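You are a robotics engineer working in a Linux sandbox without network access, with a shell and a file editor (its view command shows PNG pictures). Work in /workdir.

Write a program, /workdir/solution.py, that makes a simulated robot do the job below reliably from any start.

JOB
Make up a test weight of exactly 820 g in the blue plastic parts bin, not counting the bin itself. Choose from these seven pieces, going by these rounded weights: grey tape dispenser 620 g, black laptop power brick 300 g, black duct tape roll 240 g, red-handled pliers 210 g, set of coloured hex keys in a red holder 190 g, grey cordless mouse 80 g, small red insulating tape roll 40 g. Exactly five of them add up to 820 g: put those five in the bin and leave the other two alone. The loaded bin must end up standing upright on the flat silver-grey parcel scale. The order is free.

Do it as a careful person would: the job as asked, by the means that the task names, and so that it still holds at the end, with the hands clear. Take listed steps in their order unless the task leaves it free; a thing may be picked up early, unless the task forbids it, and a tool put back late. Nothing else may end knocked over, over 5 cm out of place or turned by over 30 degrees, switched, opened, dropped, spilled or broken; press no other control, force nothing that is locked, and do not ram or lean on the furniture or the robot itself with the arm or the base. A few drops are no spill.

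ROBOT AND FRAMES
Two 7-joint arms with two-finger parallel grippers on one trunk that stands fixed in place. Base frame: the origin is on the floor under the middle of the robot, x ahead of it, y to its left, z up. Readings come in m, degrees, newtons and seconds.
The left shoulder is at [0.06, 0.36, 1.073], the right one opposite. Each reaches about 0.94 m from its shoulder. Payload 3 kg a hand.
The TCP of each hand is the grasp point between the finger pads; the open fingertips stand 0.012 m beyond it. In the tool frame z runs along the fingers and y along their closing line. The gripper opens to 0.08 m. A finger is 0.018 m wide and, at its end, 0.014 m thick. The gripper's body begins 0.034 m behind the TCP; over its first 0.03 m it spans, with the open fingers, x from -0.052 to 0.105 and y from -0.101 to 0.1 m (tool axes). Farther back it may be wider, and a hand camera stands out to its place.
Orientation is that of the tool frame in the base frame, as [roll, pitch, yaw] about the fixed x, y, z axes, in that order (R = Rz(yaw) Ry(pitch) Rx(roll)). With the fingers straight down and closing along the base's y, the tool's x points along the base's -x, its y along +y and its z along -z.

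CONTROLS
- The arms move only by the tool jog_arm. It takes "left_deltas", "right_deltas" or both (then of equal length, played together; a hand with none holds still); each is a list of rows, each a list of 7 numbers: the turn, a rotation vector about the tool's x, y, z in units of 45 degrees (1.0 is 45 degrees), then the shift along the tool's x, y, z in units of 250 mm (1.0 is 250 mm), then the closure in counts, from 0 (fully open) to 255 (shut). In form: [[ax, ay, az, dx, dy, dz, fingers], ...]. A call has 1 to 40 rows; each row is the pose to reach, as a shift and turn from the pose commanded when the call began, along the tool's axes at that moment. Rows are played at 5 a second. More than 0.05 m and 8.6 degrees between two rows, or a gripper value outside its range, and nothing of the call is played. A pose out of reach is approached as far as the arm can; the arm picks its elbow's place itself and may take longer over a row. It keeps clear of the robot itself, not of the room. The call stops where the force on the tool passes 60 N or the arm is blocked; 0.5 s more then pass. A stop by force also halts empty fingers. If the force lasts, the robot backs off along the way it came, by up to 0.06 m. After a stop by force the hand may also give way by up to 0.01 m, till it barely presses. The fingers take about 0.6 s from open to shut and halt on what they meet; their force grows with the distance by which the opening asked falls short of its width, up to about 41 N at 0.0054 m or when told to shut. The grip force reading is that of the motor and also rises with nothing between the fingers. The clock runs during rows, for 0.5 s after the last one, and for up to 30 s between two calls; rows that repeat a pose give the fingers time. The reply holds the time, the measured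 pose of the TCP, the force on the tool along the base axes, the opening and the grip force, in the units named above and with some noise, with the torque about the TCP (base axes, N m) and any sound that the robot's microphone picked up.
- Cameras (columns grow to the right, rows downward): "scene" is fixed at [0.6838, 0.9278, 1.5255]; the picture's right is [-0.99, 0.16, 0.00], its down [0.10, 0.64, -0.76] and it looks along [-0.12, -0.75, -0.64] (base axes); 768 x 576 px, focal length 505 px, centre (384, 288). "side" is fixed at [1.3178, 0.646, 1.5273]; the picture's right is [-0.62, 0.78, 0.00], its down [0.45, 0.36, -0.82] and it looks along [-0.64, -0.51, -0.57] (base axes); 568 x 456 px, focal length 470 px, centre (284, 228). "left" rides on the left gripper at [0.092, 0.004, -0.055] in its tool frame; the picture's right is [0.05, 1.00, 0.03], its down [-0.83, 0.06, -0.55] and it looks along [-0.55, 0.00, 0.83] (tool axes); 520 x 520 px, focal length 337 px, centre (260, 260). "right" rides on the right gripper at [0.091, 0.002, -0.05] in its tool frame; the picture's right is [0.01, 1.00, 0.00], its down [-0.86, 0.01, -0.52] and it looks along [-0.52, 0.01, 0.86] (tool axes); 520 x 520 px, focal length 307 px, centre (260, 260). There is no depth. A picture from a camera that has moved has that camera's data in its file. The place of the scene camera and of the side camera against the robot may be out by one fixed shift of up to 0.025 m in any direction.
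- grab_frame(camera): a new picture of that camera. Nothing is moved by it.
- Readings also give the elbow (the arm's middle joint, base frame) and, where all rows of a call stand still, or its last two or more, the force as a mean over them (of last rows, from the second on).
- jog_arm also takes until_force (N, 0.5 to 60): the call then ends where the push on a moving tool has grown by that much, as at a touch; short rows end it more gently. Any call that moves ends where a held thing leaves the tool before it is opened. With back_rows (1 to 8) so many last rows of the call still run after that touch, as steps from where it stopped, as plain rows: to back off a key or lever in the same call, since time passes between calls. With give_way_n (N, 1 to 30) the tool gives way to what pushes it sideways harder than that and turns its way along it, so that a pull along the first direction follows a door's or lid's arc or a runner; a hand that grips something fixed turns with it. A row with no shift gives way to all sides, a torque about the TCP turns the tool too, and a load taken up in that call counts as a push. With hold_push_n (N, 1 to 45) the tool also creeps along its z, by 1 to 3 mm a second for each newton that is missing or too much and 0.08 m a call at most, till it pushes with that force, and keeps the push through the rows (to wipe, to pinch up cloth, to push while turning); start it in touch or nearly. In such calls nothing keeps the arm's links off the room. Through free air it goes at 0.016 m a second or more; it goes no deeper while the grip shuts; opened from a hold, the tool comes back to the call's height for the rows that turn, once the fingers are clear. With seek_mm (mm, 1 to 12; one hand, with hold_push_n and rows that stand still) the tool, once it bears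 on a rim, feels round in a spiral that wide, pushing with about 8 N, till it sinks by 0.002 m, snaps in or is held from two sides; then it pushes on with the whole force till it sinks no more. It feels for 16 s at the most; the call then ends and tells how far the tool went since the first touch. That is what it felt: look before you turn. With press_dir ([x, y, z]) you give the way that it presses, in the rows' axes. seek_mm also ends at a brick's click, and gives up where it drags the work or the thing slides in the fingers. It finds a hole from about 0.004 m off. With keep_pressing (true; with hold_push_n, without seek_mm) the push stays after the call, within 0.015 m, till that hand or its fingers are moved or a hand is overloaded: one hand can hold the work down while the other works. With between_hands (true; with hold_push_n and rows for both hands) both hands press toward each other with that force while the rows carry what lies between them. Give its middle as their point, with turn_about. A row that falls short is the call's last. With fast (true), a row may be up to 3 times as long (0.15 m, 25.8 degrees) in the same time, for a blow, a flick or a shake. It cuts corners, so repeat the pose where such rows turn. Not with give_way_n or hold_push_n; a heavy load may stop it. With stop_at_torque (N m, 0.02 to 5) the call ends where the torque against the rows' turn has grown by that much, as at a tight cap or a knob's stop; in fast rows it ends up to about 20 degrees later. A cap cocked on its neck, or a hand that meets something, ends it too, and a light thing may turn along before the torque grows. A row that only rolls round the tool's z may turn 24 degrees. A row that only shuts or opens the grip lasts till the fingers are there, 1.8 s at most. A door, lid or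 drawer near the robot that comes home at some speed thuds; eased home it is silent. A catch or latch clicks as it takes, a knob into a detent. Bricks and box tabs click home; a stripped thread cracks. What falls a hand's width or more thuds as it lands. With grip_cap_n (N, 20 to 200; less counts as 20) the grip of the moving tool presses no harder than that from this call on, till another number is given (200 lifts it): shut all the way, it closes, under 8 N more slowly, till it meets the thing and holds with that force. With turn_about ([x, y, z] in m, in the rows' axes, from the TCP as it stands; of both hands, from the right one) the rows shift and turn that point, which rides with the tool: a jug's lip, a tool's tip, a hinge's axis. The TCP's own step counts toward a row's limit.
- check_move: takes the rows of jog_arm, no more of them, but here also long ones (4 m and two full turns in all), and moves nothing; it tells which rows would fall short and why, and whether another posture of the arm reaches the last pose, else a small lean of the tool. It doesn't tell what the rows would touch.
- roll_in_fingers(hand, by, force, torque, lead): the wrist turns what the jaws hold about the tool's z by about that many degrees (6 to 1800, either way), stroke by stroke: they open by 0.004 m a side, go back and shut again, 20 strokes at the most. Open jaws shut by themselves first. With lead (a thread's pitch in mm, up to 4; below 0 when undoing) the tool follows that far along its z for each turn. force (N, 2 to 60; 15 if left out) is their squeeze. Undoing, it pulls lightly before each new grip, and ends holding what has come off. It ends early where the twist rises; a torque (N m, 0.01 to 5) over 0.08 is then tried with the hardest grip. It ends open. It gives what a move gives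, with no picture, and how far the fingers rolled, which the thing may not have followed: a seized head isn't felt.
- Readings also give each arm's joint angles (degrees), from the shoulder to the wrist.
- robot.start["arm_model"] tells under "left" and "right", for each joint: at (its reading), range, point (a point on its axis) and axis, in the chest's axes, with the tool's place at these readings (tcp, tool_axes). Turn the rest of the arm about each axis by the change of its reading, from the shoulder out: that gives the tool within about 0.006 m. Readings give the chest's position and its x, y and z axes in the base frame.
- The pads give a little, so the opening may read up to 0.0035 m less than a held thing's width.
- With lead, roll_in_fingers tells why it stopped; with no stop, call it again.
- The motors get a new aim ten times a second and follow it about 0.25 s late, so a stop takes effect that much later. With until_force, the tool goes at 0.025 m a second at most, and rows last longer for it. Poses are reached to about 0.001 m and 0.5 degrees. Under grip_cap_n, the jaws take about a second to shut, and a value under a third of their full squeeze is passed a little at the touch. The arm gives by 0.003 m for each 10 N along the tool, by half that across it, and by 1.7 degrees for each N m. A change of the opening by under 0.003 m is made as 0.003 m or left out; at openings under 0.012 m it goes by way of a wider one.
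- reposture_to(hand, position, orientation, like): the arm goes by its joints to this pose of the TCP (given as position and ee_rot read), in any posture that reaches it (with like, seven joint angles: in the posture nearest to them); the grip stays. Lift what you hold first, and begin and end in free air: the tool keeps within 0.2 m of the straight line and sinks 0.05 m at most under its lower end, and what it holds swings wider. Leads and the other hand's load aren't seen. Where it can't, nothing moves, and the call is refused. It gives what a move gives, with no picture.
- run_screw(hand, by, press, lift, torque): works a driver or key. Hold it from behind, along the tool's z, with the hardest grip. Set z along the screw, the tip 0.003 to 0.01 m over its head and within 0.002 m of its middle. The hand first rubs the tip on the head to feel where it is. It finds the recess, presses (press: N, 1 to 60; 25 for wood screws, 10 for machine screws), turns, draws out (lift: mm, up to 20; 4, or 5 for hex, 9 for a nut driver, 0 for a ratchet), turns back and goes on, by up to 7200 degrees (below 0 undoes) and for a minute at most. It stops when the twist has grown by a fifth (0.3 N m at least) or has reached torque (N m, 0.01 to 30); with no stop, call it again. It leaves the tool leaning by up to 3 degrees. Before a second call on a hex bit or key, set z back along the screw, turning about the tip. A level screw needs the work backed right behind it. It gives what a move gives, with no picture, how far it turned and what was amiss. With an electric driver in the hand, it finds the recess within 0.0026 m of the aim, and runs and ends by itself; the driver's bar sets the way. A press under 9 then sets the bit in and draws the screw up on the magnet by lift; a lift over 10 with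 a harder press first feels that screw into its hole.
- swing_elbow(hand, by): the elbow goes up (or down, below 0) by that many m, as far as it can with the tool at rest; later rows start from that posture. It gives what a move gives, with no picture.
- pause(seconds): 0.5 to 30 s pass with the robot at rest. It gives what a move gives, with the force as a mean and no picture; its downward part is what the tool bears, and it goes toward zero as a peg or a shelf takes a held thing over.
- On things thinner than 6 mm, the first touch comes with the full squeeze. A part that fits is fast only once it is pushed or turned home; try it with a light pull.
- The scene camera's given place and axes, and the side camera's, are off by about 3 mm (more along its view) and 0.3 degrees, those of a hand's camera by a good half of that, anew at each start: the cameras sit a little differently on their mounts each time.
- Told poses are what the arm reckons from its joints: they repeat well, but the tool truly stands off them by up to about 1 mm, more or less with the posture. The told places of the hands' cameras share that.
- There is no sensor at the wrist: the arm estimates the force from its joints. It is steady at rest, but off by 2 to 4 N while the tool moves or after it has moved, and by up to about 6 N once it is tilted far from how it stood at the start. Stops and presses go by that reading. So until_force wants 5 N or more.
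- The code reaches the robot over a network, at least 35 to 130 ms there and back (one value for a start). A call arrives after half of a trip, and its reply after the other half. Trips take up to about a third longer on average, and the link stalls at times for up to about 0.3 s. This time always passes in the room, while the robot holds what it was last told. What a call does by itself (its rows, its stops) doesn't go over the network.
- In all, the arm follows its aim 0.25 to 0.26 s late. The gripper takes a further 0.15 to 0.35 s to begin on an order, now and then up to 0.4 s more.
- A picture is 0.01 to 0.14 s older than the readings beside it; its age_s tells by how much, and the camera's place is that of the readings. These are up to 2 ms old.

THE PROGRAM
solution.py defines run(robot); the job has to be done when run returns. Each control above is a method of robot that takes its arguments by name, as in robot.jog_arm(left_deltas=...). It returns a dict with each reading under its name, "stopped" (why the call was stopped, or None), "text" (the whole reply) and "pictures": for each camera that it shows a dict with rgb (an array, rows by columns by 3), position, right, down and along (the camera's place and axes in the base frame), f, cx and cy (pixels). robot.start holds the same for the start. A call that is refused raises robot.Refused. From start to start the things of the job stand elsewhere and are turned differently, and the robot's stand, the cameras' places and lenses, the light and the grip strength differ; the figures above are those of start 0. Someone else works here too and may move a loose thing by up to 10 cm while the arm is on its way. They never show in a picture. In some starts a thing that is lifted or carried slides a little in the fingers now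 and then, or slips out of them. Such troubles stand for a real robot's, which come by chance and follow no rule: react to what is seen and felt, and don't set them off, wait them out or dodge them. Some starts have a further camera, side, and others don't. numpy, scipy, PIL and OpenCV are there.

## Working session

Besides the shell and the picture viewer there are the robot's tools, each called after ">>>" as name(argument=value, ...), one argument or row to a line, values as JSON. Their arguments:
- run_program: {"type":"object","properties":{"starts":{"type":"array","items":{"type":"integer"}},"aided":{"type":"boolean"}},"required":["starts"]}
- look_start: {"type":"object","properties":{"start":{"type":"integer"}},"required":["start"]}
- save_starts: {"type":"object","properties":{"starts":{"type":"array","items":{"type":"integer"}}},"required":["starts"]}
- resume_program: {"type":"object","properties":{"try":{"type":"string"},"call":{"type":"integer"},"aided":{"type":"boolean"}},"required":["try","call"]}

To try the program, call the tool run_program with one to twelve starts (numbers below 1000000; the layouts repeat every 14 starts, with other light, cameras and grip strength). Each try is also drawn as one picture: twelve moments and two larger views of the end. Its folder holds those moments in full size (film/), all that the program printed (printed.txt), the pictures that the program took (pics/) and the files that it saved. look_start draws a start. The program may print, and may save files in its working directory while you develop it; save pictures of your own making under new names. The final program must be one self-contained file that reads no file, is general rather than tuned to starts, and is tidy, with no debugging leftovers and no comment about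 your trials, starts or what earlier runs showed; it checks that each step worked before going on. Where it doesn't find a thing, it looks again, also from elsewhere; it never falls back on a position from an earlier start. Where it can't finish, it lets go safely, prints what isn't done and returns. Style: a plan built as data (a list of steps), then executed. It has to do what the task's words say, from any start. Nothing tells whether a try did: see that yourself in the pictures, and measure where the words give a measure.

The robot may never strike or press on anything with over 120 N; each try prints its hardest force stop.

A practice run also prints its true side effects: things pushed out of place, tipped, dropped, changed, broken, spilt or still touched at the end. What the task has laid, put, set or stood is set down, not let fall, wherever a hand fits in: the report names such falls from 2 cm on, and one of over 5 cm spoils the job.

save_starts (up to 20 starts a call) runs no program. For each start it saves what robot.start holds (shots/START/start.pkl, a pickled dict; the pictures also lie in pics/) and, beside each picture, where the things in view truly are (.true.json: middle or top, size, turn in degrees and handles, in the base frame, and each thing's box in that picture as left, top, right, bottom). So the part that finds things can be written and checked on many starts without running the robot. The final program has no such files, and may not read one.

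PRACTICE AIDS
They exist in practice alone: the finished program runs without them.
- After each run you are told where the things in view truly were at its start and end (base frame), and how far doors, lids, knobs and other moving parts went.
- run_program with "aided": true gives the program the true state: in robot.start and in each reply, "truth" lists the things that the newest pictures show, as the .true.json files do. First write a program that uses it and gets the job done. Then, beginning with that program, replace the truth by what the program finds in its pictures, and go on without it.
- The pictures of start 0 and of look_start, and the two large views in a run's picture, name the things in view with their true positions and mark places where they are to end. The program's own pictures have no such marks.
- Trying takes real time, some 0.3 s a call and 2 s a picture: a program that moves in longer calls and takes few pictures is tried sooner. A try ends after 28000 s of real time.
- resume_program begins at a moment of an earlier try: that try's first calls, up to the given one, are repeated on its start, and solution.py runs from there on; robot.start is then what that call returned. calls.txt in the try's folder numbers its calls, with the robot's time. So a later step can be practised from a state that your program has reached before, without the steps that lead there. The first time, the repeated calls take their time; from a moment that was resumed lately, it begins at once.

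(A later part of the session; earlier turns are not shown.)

```bash
cd /workdir/dev && ls && cat build.sh && cat main.py
```

```text
build.sh
c1.py
c2.py
c3.py
data.py
e1.py
e2.py
e3.py
e4.py
e5.py
e6.py
e7.py
e8.py
fit.py
geo.py
harness.py
jb.py
job.py
job0.py
job_v1.py
lg.sh
lib0.py
main.py
main_v1.py
mont.py
p1.py
pv.py
t1.py
t2.py
t3.py
t4.py
t5.py
t6.py
t7.py
tr.py
u1.py
u2.py
u3.py
u4.py
u5.py
v1.py
vis.py
vw.py
w1.py
w2.py
w3.py
w4.py
w5.py
w6.py
#!/bin/bash
cd /workdir/dev
if [ "$1" = final ]; then cat main.py job.py | grep -v 'DBG(' > ../solution.py; else cat main.py job.py harness.py > ../solution.py; fi
python3 -m py_compile ../solution.py && rm -rf ../__pycache__; wc -l ../solution.py
"""Makes up an 820 g test weight in the blue parts bin and leaves the bin on the parcel scale.

The empty bin is stood on the scale first.  Each piece is then brought within reach of the
arm beside the scale, which lowers it into a place of its own in the bin.  Things are found
by fitting their shapes to the colours in the pictures of the hand cameras.
"""
import copy
import itertools
from collections import namedtuple

import cv2
import numpy as np
from scipy import ndimage
from scipy.spatial.transform import Rotation

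inv, norm = np.linalg.inv, np.linalg.norm


class Trouble(Exception):
    """Something did not go as planned."""


# ---------------------------------------------------------------- geometry

def pose(x=0.0, y=0.0, z=0.0, yaw=0.0, roll=0.0, pitch=0.0):
    """A 4 x 4 frame from a position (m) and turns about z, then x, then y (degrees)."""
    frame = np.eye(4)
    frame[:3, 3] = x, y, z
    for angle, axis in ((yaw, 2), (roll, 0), (pitch, 1)):
        if angle:
            frame[:3, :3] = frame[:3, :3] @ cv2.Rodrigues(np.radians(angle) * np.eye(3)[axis])[0]
    return frame


DOWN = np.diag([-1.0, 1.0, -1.0, 1.0])  # the tool with its fingers down and its camera towards -x


def up(frame, height):
    return pose(z=height) @ frame


def apply(frame, points):
    return points @ frame[:3, :3].T + frame[:3, 3]


def wrap(angle):
    return (angle + 180) % 360 - 180


def heading(frame):
    return np.degrees(np.arctan2(frame[1, 0] - frame[0, 1], frame[0, 0] + frame[1, 1]))


def apart(a, b):
    """How far two frames differ, counting a turn by what it does 5 cm from the middle."""
    return norm((a - b)[:3, 3]) + .05 * norm((a - b)[:3, 0])


def ramp(value, zero, one):
    return np.clip((value - zero) / (one - zero), 0, 1)


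def box(xs, ys, zs):
    return np.array(list(itertools.product(xs, ys, zs)), float)


def rounded(half_x, half_y, radius, zs):
    """The corners of an upright prism over a rectangle with round corners."""
    angle = np.radians(np.arange(7.5, 360, 15))
    way = np.c_[np.cos(angle), np.sin(angle)]
    outline = radius * way + np.sign(way) * [half_x - radius, half_y - radius]
    return np.array([[x, y, z] for x, y in outline for z in zs])


def both_sides(points):
    return [points, points * [1, -1, 1]]


def fill(image, outline, value):
    """Paints the convex hull of points given in pixels."""
    cv2.fillConvexPoly(image, cv2.convexHull(np.int32(16 * outline)), value, shift=4)


def climb(score, steps, rounds):
    """Pattern search, starting from zero, for the values with the highest score."""
    values = np.zeros(len(steps))
    best = score(values)
    moves = [move for move in np.diag(steps) if move.any()]
    for size in .5 ** np.arange(rounds):
        for _ in range(8):
            before = best
            for move in moves:
                for trial in (values + size * move, values - size * move):
                    result = score(trial)
                    if result > best:
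                        best, values = result, trial
                        break
            if best == before:
                break
    return values


# ------------------------------------------------------------------ things
# A thing's frame lies in the middle of its underside.  The pieces are longest along x, the
# pliers' jaws point to +x, the bin's low front to +y and the scale's display to -y.

def pliers_parts():
    rings = [np.vstack([box([x], (y - r, y + r), (.005, .011)), box([x], (y - r / 2, y + r / 2), (.002, .014))])
             for x, y, r in ((-.087, .0205, .006), (-.05, .0208, .0065), (-.02, .0185, .0072),
                             (.007, .015, .0085), (.017, .0125, .0065))]
    jaws = np.vstack([box([x], (-y, y), (.004, .012)) for x, y in ((.033, .011), (.07, .0125), (.088, .006))])
    return [("grey", jaws)] + [("red", part) for pair in zip(rings, rings[1:]) for part in both_sides(np.vstack(pair))]


def keys_parts():
    cheek = np.vstack([box((-.0525, .0525), (.013, .018), (.004, .024)), box((-.049, .049), (.013, .018), (0, .028))])
    return [("red", part) for part in both_sides(cheek)] + [("motley", box((-.016, .016), (-.012, .012), [.024]))]


# What the cameras see of each thing: convex parts with their colours, painted in this order.
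SHAPES = {
    "bin": [("blue", rounded(.075, .1175, .006, (0, .066))),
            ("blue", box((-.072, .072), (-.1175, -.107), (0, .125))),
            ("blue", box((-.075, -.072), (-.115, .1175), (0, .125))),
            ("blue", box((.072, .075), (-.115, .1175), (0, .125)))],
    "scale": [("silver", rounded(.085, .11, .015, (.015, .018)))],
    "brick": [("black", rounded(.067, .0255, .005, (.017, .027)))],
    "tape": [("red", rounded(.031, .031, .031, (0, .019))), (None, rounded(.019, .019, .019, [.019]))],
    "pliers": pliers_parts(),
    "keys": keys_parts(),
    "mouse": [("grey", np.vstack([rounded(.056, .012, .012, (.002, .012)), rounded(.051, .029, .029, (.002, .012)),
                                  rounded(.042, .022, .022, [.024]), rounded(.022, .01, .01, [.034])]))],
}
TITLES = {"bin": "parts bin", "scale": "parcel scale", "brick": "power brick", "tape": "insulating tape",
          "pliers": "pliers", "keys": "hex keys", "mouse": "mouse"}
PLATE = .018                          # height of the scale
BUTTON = np.array([.0544, -.086, 0])  # its tare button, which has to stay untouched
JAW_TIP = pose(.0875)                 # the pliers are tilted about this point


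def tilted(angle):
    return JAW_TIP @ pose(pitch=angle) @ inv(JAW_TIP)


# turns: the yaws at which a piece looks the same; pinches: (x, width) where it can be picked up;
# holds, width: the grips with which the hand fits into the bin; slot: where the piece is let go there;
# tilts: how far it is tilted up there, and on the way.  Only the pliers are too long to go in flat.
Piece = namedtuple("Piece", "turns pinches holds width slot tilts", defaults=[(0, 0)])
PIECES = {
    "brick": Piece((0, 180), [(x, .052) for x in (0, -.018, .018, -.035, .035)],
                   [pose(-.033, 0, .024, pitch=25)], .052, pose(0, -.006, .008)),
    "keys": Piece((0, 180), [(x, .036) for x in (0, -.015, .015, -.03, .03)],
                  [pose(-.027, 0, .024, pitch=25)], .036, pose(-.005, .062, .012, roll=11)),
    "tape": Piece(range(0, 360, 20), [(0, .062)],
                  [pose(0, 0, .0175, pitch=22)], .062, pose(-.013, -.006, .036)),
    "mouse": Piece((0, 180), [(0, .057)],
                   [pose(-.004, 0, .017, pitch=15)], .057, pose(-.009, -.006, .055)),
    "pliers": Piece((0,), [(-.005, .046), (-.025, .051), (.045, .023)],
                    [pose(-.066, 0, .016, pitch=-20), pose(-.066, 0, .016, 180, pitch=30)], .054,
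                    pose(0, -.0145, .004, -90), (43, 55)),
}


def corners(name):
    return np.vstack([points for _, points in SHAPES[name]])


def envelope(name):
    """Points whose hull holds all of a thing, with a little to spare."""
    points = corners(name) + .002 * np.sign(corners(name))
    return np.vstack([points, points * [1, 1, 0]])


def underside(name):
    """Points spread over the footprint of a thing."""
    x, y, _ = abs(corners(name)).max(0)
    return box(np.linspace(-x, x, 9), np.linspace(-y, y, 9), [0])


def finger_parts(gap):
    """What the fingers hide from the hand's camera, as convex parts in the tool frame."""
    inner = gap / 2
    tip = box((-.011, .011), (inner - .001, inner + .016), (-.012, .013))
    link = np.vstack([box((-.012, .012), (inner, inner + .017), [-.004]),
                      box((-.012, .012), (inner + .008, inner + .03), (-.02, -.04))])
    return both_sides(tip) + both_sides(link) + [box((-.02, .021), (-.1, .1), (-.033, -.05))]


FINGER = np.vstack([box((-.009, 0, .009), (0, .007, .014), (.012, -.004)), box((-.01, 0, .01), [.026], [-.017])])
HAND = np.vstack([box((-.02, 0, .02), np.linspace(-.101, .101, 21), (-.034, -.07, -.105)),
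                  box((-.052, -.035), (-.017, 0, .017), (-.04, -.078)),
                  rounded(.05, .05, .05, (-.11, -.16, -.21))[::2]]
                 + [box([x], (-.015, 0, .015), [z]) for x, z in ((.05, -.078), (.076, -.06), (.1, -.044), (.113, -.065))])


def finger_points(gap):
    return np.vstack(both_sides(FINGER + [0, gap / 2, 0]))


# ------------------------------------------------------------------ seeing

CELL = .004
ZONE = np.dstack(np.mgrid[.36:1.08:CELL, -.8:.88:CELL])  # the part of the room that is mapped
LIKELY_HEIGHT = .78                                      # middle of the range in which a bench top is sought
TALLEST = .22                                            # height allowed for tall things, whose top may be clear


def level(height):
    return np.dstack([ZONE, np.full(ZONE.shape[:2], height)])


class View:
    """A picture of a hand camera, with a map (0 to 1) of where it shows each colour."""

    def __init__(self, picture, tool, gap):
        self.eye = np.array(picture["position"], float)
        self.axes = np.array([picture[axis] for axis in ("right", "down", "along")])
        self.focal = picture["f"]
        self.centre = np.array([picture["cx"], picture["cy"]]) - .5
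        self.tool, self.gap = tool, gap
        log = np.log(cv2.GaussianBlur(np.float32(picture["rgb"]), (0, 0), .8) + 2)
        self.chroma = log[..., [0, 2]] - log[..., [1]]
        self.light = log[..., 1].copy()
        self.open = np.ones_like(self.light)
        for part in finger_parts(gap):
            fill(self.open, self.project(apply(tool, part)), 0)
        self.maps, self.contrasts = {}, {}

    def project(self, points):
        ray = (points - self.eye) @ self.axes.T
        return self.centre + self.focal * ray[..., :2] / np.maximum(ray[..., 2:], .005)

    def sample(self, image, points):
        pixels = np.float32(self.project(points))
        return cv2.remap(image, pixels[..., 0], pixels[..., 1], cv2.INTER_LINEAR)

    def hiding(self, name, frame):
        """The same view without the part that a thing covers."""
        view = copy.copy(self)
        view.open, view.contrasts = self.open.copy(), {}
        fill(view.open, self.project(apply(frame, envelope(name))), 0)
        return view

    def classify(self, neutral, wood):
        """Fills in the colour maps, given how this camera renders grey and the table's wood."""
        u, v = np.moveaxis(self.chroma - np.float32(neutral), -1, 0)
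        wood_u, wood_v = map(float, wood - neutral)
        size = (wood_u ** 2 + wood_v ** 2) ** .5
        along, across = (u * wood_u + v * wood_v) / size ** 2, abs(u * wood_v - v * wood_u) / size
        light = self.light - float(np.percentile(self.light[self.open > 0], 70))
        dark, bright = ramp(light, -.7, -1.3), ramp(light, .05, .3)
        red = ramp(u + .35 * v - max(wood_u + .35 * wood_v, .1), .15, .45) * ramp(self.light + u, 2.6, 3.1)
        blue = ramp(v - u, .1, .4)
        woody = ramp(along, .3, .7) * ramp(across - .12 * along, .25, .1) * (1 - red)
        plain = ramp(along, .75, .3) * ramp(across, .35, .2) * ramp(v - u, .5, .25) * (1 - red)
        self.maps = {
            "wood": woody,
            "red": red,
            "blue": np.maximum(blue, .4 * (1 - woody)),
            "black": np.maximum(plain * ramp(light, -.1, -.6), dark * ramp(along, 1.1, .7) * (1 - red) * (1 - blue)),
            "grey": plain * (1 - .4 * dark),
            "silver": plain * (1 - .6 * dark - .3 * bright),
            "motley": 1 - .7 * np.maximum(woody, red),
        }

    def contrast(self, colour):
        """Evidence for a colour, stressed near the edges of its patches."""
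        if colour not in self.contrasts:
            evidence = (2 * self.maps[colour] - 1) * self.open
            around = cv2.GaussianBlur(evidence, (0, 0), 7) / (cv2.GaussianBlur(self.open, (0, 0), 7) + 1e-3)
            self.contrasts[colour] = evidence - .7 * around * self.open
        return self.contrasts[colour]

    def grain(self):
        """The fine pattern of the bare table."""
        bare = cv2.erode(np.float32(self.maps["wood"] * self.open > .5), np.ones((9, 9)))
        detail = cv2.GaussianBlur(self.light, (0, 0), 1.2) - cv2.GaussianBlur(self.light, (0, 0), 3)
        return np.clip(detail, -.02, .02) * bare

    def paint(self, shape, frame, border=1):
        """The window of the picture in which a shape would show, and a mask there for each colour."""
        outlines = [self.project(apply(frame, points)) for _, points in shape]
        size = self.open.shape[::-1]
        low = np.clip(np.vstack(outlines).min(0) - border, 0, size).astype(int)
        high = np.clip(np.vstack(outlines).max(0) + border + 1, 0, size).astype(int)
        labels = np.zeros((high - low)[::-1], np.uint8)
        colours = [None] + sorted({colour for colour, _ in shape if colour})
        if labels.size:
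            for (colour, _), outline in zip(shape, outlines):
                fill(labels, outline - low, colours.index(colour))
        return np.s_[low[1]:high[1], low[0]:high[0]], {colour: labels == k for k, colour in enumerate(colours) if k}

    def score(self, shape, frame):
        window, masks = self.paint(shape, frame)
        return sum(self.contrast(colour)[window][mask].sum() for colour, mask in masks.items())

    def agreement(self, shape, frame):
        """How well a shape stands out at a pose (1 at best), and on how many pixels that rests."""
        window, masks = self.paint(shape, frame, border=24)
        seen = self.open[window] > 0
        if not seen.any():
            return 0.0, 0
        rim = int(np.clip(.008 * self.focal / norm(frame[:3, 3] - self.eye), 2, 22))
        brush = np.ones((2 * rim + 1, 2 * rim + 1))
        marks, pixels = [], 0
        for colour, mask in masks.items():
            inside = mask & seen
            edge = (cv2.erode(np.uint8(mask), brush) < mask) & seen
            around = (cv2.dilate(np.uint8(mask), brush) > mask) & seen
            if min(edge.sum(), around.sum()) >= 20:
                found = self.maps[colour][window]
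                marks.append(min(found[inside].mean(), found[edge].mean()) - found[around].mean())
                pixels += inside.sum()
        return (np.mean(marks), pixels) if marks else (0.0, 0)


def palette(views):
    """How a camera renders grey (its own fingers) and the wood of the table."""
    links = []
    for view in views:
        patch = box([.008], view.gap / 2 + np.array([.006, .016]), (-.01, -.018))
        window, masks = view.paint([("grey", part) for part in both_sides(patch)], view.tool)
        links.append(np.dstack([view.chroma, view.light])[window][masks["grey"]])
    links = np.vstack(links)
    neutral = np.median(links[links[:, 2] >= np.median(links[:, 2]), :2], axis=0)
    top = level(LIKELY_HEIGHT)[ZONE[:, 0, 0] > .58]
    seen = np.vstack([view.sample(view.chroma, top)[view.sample(view.open, top) == 1] for view in views]) - neutral
    warm = seen[seen[:, 0] - seen[:, 1] > .16]
    count, us, vs = np.histogram2d(*warm.T, [np.arange(-.3, .8, .01), np.arange(-2, .3, .01)])
    i, j = np.unravel_index(ndimage.gaussian_filter(count, 4).argmax(), count.shape)
    return neutral, neutral + [us[i], vs[j]]


def grain_match(views):
    """A function that tells how well the views' grain coincides, by table height and camera offset."""
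    grains = [view.grain() for view in views]

    def match(height, offset=np.zeros(3)):
        layers = np.array([view.sample(grain, level(height) - view.tool[:3, :3] @ offset)
                           for view, grain in zip(views, grains)])
        return (layers.sum(0) ** 2).sum() / ((layers ** 2).sum() + 1e-9)
    return match


def table_height(views):
    match = grain_match(views)
    rough = max(LIKELY_HEIGHT + np.arange(-.07, .071, .005), key=match)
    return rough + climb(lambda change: match(rough + change[0]), [.002], 3)[0]


def camera_offset(views, ground):
    """How far a hand's camera sits from its told place, in the tool frame."""
    match = grain_match(views)
    return climb(lambda offset: match(ground, offset) - 1300 * offset @ offset, [.0015] * 3, 3)


def from_above(views, colour, height):
    """The views' mean evidence for a colour on a level plane."""
    points = level(height)
    total, weights = 0, 1e-3
    for view in views:
        ray = view.eye - points
        weight = ray[..., 2] ** 2 / (ray ** 2).sum(-1) ** 2
        total = total + weight * view.sample(view.maps[colour] * view.open, points)
        weights = weights + weight * view.sample(view.open, points)
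    return np.float32(total / weights)


def table_top(views, ground):
    """The cells of the zone that belong to the table: the hull of its larger bare patches."""
    bare = from_above(views, "wood", ground) > .2 + 6 * from_above(views, "grey", ground)
    patches, _ = ndimage.label(ndimage.binary_opening(bare, iterations=2))
    large = (patches > 0) & (np.bincount(patches.ravel())[patches] > 200)
    if not large.any():
        raise Trouble("the table is not to be seen")
    top = np.zeros(patches.shape, np.uint8)
    fill(top, np.argwhere(large)[:, ::-1], 1)
    return top > 0


def stencil(shape, colour, yaw):
    """A filter that answers to the parts of one colour as they look from above."""
    half = int(max(norm(points[:, :2], axis=1).max() for _, points in shape) / CELL) + 5
    mask = np.zeros((2 * half + 1, 2 * half + 1), np.uint8)
    for own, points in shape:
        fill(mask, apply(pose(yaw=yaw), points)[:, 1::-1] / CELL + half, int(own == colour))
    around = cv2.dilate(mask, np.ones((5, 5))) - mask
    return np.float32(mask / mask.sum() - around / around.sum())


def quality(name, frame, views):
    marks, pixels = np.array([view.agreement(SHAPES[name], frame) for view in views]).T
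    return marks @ pixels / (pixels.sum() + 50)


def refine(name, frame, views, rounds=5):
    """Slides and turns a thing on its support to where it fits the views best, at about its usual size."""
    base = pose(*frame[:3, 3], heading(frame))

    def moved(x, y, yaw):
        return base @ pose(x, y, 0, yaw) @ inv(base) @ frame

    def score(change):
        size = 1 + np.clip(change[3], -.05, .05)
        return sum(view.score(SHAPES[name], moved(*change[:3]) * [size, size, 1, 1]) for view in views)

    turn = 0 if name == "tape" else .25 / abs(corners(name)[:, :2]).max()
    start = max((np.array([0, y, 0, 0]) for y in (0, -.004, .004, -.008, .008)), key=score)
    return moved(*(start + climb(lambda change: score(start + change), (.004, .003, turn, .03), rounds))[:3])


def search(name, views, ground, allowed):
    """The best fit of a thing that stands on the ground with its middle in an allowed cell."""
    shape = SHAPES[name]
    height = ground + .8 * shape[0][1][:, 2].max()
    maps = {colour: from_above(views, colour, height) for colour in {colour for colour, _ in shape if colour}}
    yaws = np.arange(0, 360, 10)
    scores = np.array([sum(cv2.filter2D(found, -1, stencil(shape, colour, yaw)) for colour, found in maps.items())
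                       for yaw in yaws])
    scores[:, ~allowed] = -9
    fits = []
    for _ in range(3):
        k, i, j = np.unravel_index(scores.argmax(), scores.shape)
        scores[:, norm(ZONE - ZONE[i, j], axis=-1) < .05] = -9
        ways = [refine(name, pose(*ZONE[i, j], ground, yaws[k] + turn), views, 3) for turn in (0, 180)]
        fits.append(max(ways, key=lambda frame: sum(view.score(shape, frame) for view in views)))
    return max(fits, key=lambda frame: quality(name, frame, views))


def facing(scale, views):
    """The scale's frame, turned so that the end with the display and the button is at -y."""
    strip = box(np.arange(-.07, .07, .002), np.linspace(-.103, -.069, 18), [PLATE]).reshape(-1, 18, 3)
    off = strip - BUTTON
    spots = [norm(off[..., :2], axis=-1) < .009, (abs(strip[..., 0]) < .027) & (abs(off[..., 1]) < .012)]

    def marked(frame):
        marks = [0.0]
        for view in views:
            points = apply(frame, strip)
            if view.sample(view.open * (view.maps["blue"] < .9), points).mean() > .97:
                light = view.sample(view.light, points)
                odd = abs(light - np.linspace(light[:, 0], light[:, -1], 18, axis=1))
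                marks.append(min(odd[spot].mean() for spot in spots))
        return np.median(marks)
    return max((scale, scale @ pose(yaw=180)), key=marked)


def clutter_map(views, ground, table, known):
    """Heights of whatever else stands on the table: the space through which the views see no bare wood."""
    layers = []
    for view in views:
        free, counts = view.maps["wood"].copy(), np.zeros_like(view.open)
        ahead = table & ((level(ground) - view.eye) @ view.axes[2] > .1)
        fill(counts, view.project(level(ground)[ahead]), 1)
        free = cv2.erode(free, np.ones((3, 3)))
        for name, frame in known.items():
            fill(counts if name == "bin" else free, view.project(apply(frame, envelope(name))), int(name != "bin"))
        layers.append(np.dstack([free * view.open, (1 - free) * counts * view.open]))
    heights = np.zeros(table.shape, np.float32)
    footing = np.zeros(table.shape, bool)
    for height in np.arange(.005, .15, .005):
        free, taken = np.moveaxis(sum(view.sample(layer, level(ground + height))
                                      for view, layer in zip(views, layers)), -1, 0)
        solid = table & (taken > 1.9) & (taken > 3.5 * free)
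        if height < .1:
            footing |= solid
        heights[solid & footing] = height
    tall = ndimage.binary_opening(heights > .125)
    heights[ndimage.binary_dilation(tall, iterations=2)] = TALLEST
    return heights


class Space:
    """Tells how far points are from everything that stands on the table."""
    FINE, RISE, LAYERS = CELL / 2, .005, 56

    def __init__(self, ground, clutter, known):
        self.origin = np.array([*(ZONE[0, 0] - self.FINE / 2), ground])
        heights = np.kron(clutter, np.ones((2, 2), np.float32))
        for name, frame in known.items():
            for _, part in SHAPES[name]:
                points = apply(frame, part) - self.origin
                patch = np.zeros_like(heights)
                fill(patch, points[:, 1::-1] / self.FINE, points[:, 2].max())
                heights = np.maximum(heights, patch)
        self.room = np.empty((self.LAYERS, *heights.shape), np.float16)
        room = 1.0
        for layer in range(self.LAYERS):
            solid = np.uint8(heights > layer * self.RISE)
            outside, inside = (cv2.distanceTransform(mask, cv2.DIST_L2, 3) for mask in (1 - solid, solid))
            sideways = self.FINE * (outside - inside)
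            room = np.minimum(sideways, np.maximum(room, -self.RISE / 2) + self.RISE)
            self.room[layer] = room

    def clearance(self, points):
        cells = np.rint((points - self.origin) / [self.FINE, self.FINE, self.RISE])[:, [2, 0, 1]]
        return float(self.room[tuple(np.clip(cells, 0, np.array(self.room.shape) - 1).astype(int).T)].min())

    def risk(self, points, margin):
        """0 where the points keep the margin, 1 where they touch something, more where they run into it."""
        return max(0.0, 1 - self.clearance(points) / margin) ** 2


# ------------------------------------------------------------------ moving

class Arm:
    """One arm, with its gripper and its camera."""
    REACH = .703    # from the shoulder to the end of the forearm
    TWIST = 148     # degrees that the hand may turn either way
    CROSSING = .16  # how far the hand may go over to the other arm's side
    OPEN = .08
    TOUCH = 9       # newtons that count as a touch

    def __init__(self, robot, side):
        self.robot, self.side = robot, side
        self.sign = 1 if side == "left" else -1
        self.shoulder = np.array([.06, .36 * self.sign, 1.073])
        self.rest = pose(.43, .5 * self.sign, 1.15) @ DOWN
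        self.read(robot.start)
        self.opening = self.gap
        self.palette, self.offset = None, np.zeros(3)

    def read(self, reply):
        self.at = pose(*reply[self.side + "_position"])
        self.at[:3, :3] = Rotation.from_euler("xyz", reply[self.side + "_ee_rot"], degrees=True).as_matrix()
        self.gap = reply[self.side + "_finger_gap"]

    def wrist(self, tool):
        """Where the forearm ends."""
        axis = tool[:3, 2]
        joint = tool[:3, 3] - .207 * axis
        out = joint - self.shoulder
        out -= (out @ axis) * axis
        return joint - .088 * out / norm(out)

    def stretch(self, tool):
        return norm(self.wrist(tool) - self.shoulder)

    def easy_heading(self, tool):
        """The heading of the hand at which its last joint is in the middle of its range."""
        x, y, _ = tool[:3, 3] - self.shoulder
        return np.degrees(np.arctan2(y, x)) - 45 * self.sign

    def twist(self, tool):
        return wrap(heading(tool @ DOWN) - self.easy_heading(tool))

    def strain(self, tool):
        """Near 0 for a comfortable pose, 10 or more for one out of reach."""
        stretch, twist = self.stretch(tool), abs(self.twist(tool))
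        beyond = max(stretch - self.REACH, (twist - self.TWIST) / 300, -self.sign * tool[1, 3] - self.CROSSING)
        return (.1 * ramp(stretch, self.REACH - .03, self.REACH) + .1 * (twist / self.TWIST) ** 4
                + (10 + 100 * beyond if beyond > 0 else 0))

    def bulk(self, tool):
        """Points on the hand and under the forearm."""
        forearm = np.linspace(self.wrist(tool), self.shoulder + [0, 0, .15], 30)[:12] - [0, 0, .06]
        return np.vstack([apply(tool, HAND), forearm, forearm + [0, .04, .02], forearm + [0, -.04, .02]])

    def drawn_in(self, tool):
        """The pose, moved towards the shoulder as far as it takes to be in reach."""
        way = (self.shoulder - tool[:3, 3]) * [1, 1, 0]
        for _ in range(40):
            if self.stretch(tool) <= self.REACH:
                break
            tool = pose(*.003 * way / norm(way)) @ tool
        return tool

    def route(self, start, end, step):
        """Poses along a straight line, turning the way that the last joint allows."""
        yaws = [self.easy_heading(tool) + self.twist(tool) for tool in (start, end)]
        leans = [Rotation.from_matrix((tool @ DOWN @ pose(yaw=-yaw))[:3, :3]).as_rotvec()
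                 for tool, yaw in zip((start, end), yaws)]
        turn = np.hypot(yaws[1] - yaws[0], np.degrees(norm(leans[1] - leans[0])))
        count = int(max(norm((end - start)[:3, 3]) / step, turn / 6.5)) + 1
        poses = []
        for row in np.linspace([*start[:3, 3], yaws[0], *leans[0]], [*end[:3, 3], yaws[1], *leans[1]], count + 1)[1:]:
            tool = pose(*row[:4]) @ DOWN
            tool[:3, :3] = cv2.Rodrigues(row[4:])[0] @ tool[:3, :3]
            poses.append(tool)
        return poses

    def play(self, poses, **options):
        """Sends poses to the arm, and tells why it stopped if it did."""
        closure = int(np.clip(round(255 * (1 - self.opening / self.OPEN)), 0, 255))
        rows = [[*(Rotation.from_matrix(delta[:3, :3]).as_rotvec(degrees=True) / 45).tolist(),
                 *(delta[:3, 3] / .25).tolist(), closure] for delta in inv(self.at) @ poses]
        reply = self.robot.jog_arm(**{self.side + "_deltas": rows}, **options)
        self.read(reply)
        return reply["stopped"]

    def follow(self, goals, step, **options):
        poses = [tool for pair in zip((self.at, *goals), goals) for tool in self.route(*pair, step)]
        stopped = None
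        for first in range(0, len(poses), 39):
            batch = poses[first:first + 39]
            stopped = stopped or self.play(batch + batch[-1:], **options)
        return stopped

    def move(self, *goals, step=.035):
        """Goes through poses in free air."""
        stopped = self.follow(goals, step)
        if not stopped and apart(self.at, goals[-1]) > .002:
            stopped = self.play([self.at] * 3) or self.follow(goals[-1:], .005)
        if stopped or apart(self.at, goals[-1]) > .009:
            raise Trouble(f"the {self.side} arm stopped short ({stopped or 'out of reach'})")

    def feel(self, *goals):
        """Goes slowly through poses till it touches something, and tells how far above the last one it ended."""
        self.follow(goals, .005, until_force=self.TOUCH)
        return self.at[2, 3] - goals[-1][2, 3]

    def rise(self, height):
        self.move(self.drawn_in(up(self.at, height)), step=.012)

    def set_opening(self, opening):
        self.opening = min(opening, self.OPEN)
        self.play([self.at] * 2)

    def look(self):
        view = View(self.robot.grab_frame(camera=self.side)["pictures"][self.side], self.at, self.gap)
        view.eye += self.at[:3, :3] @ self.offset
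        if self.palette:
            view.classify(*self.palette)
        return view
```

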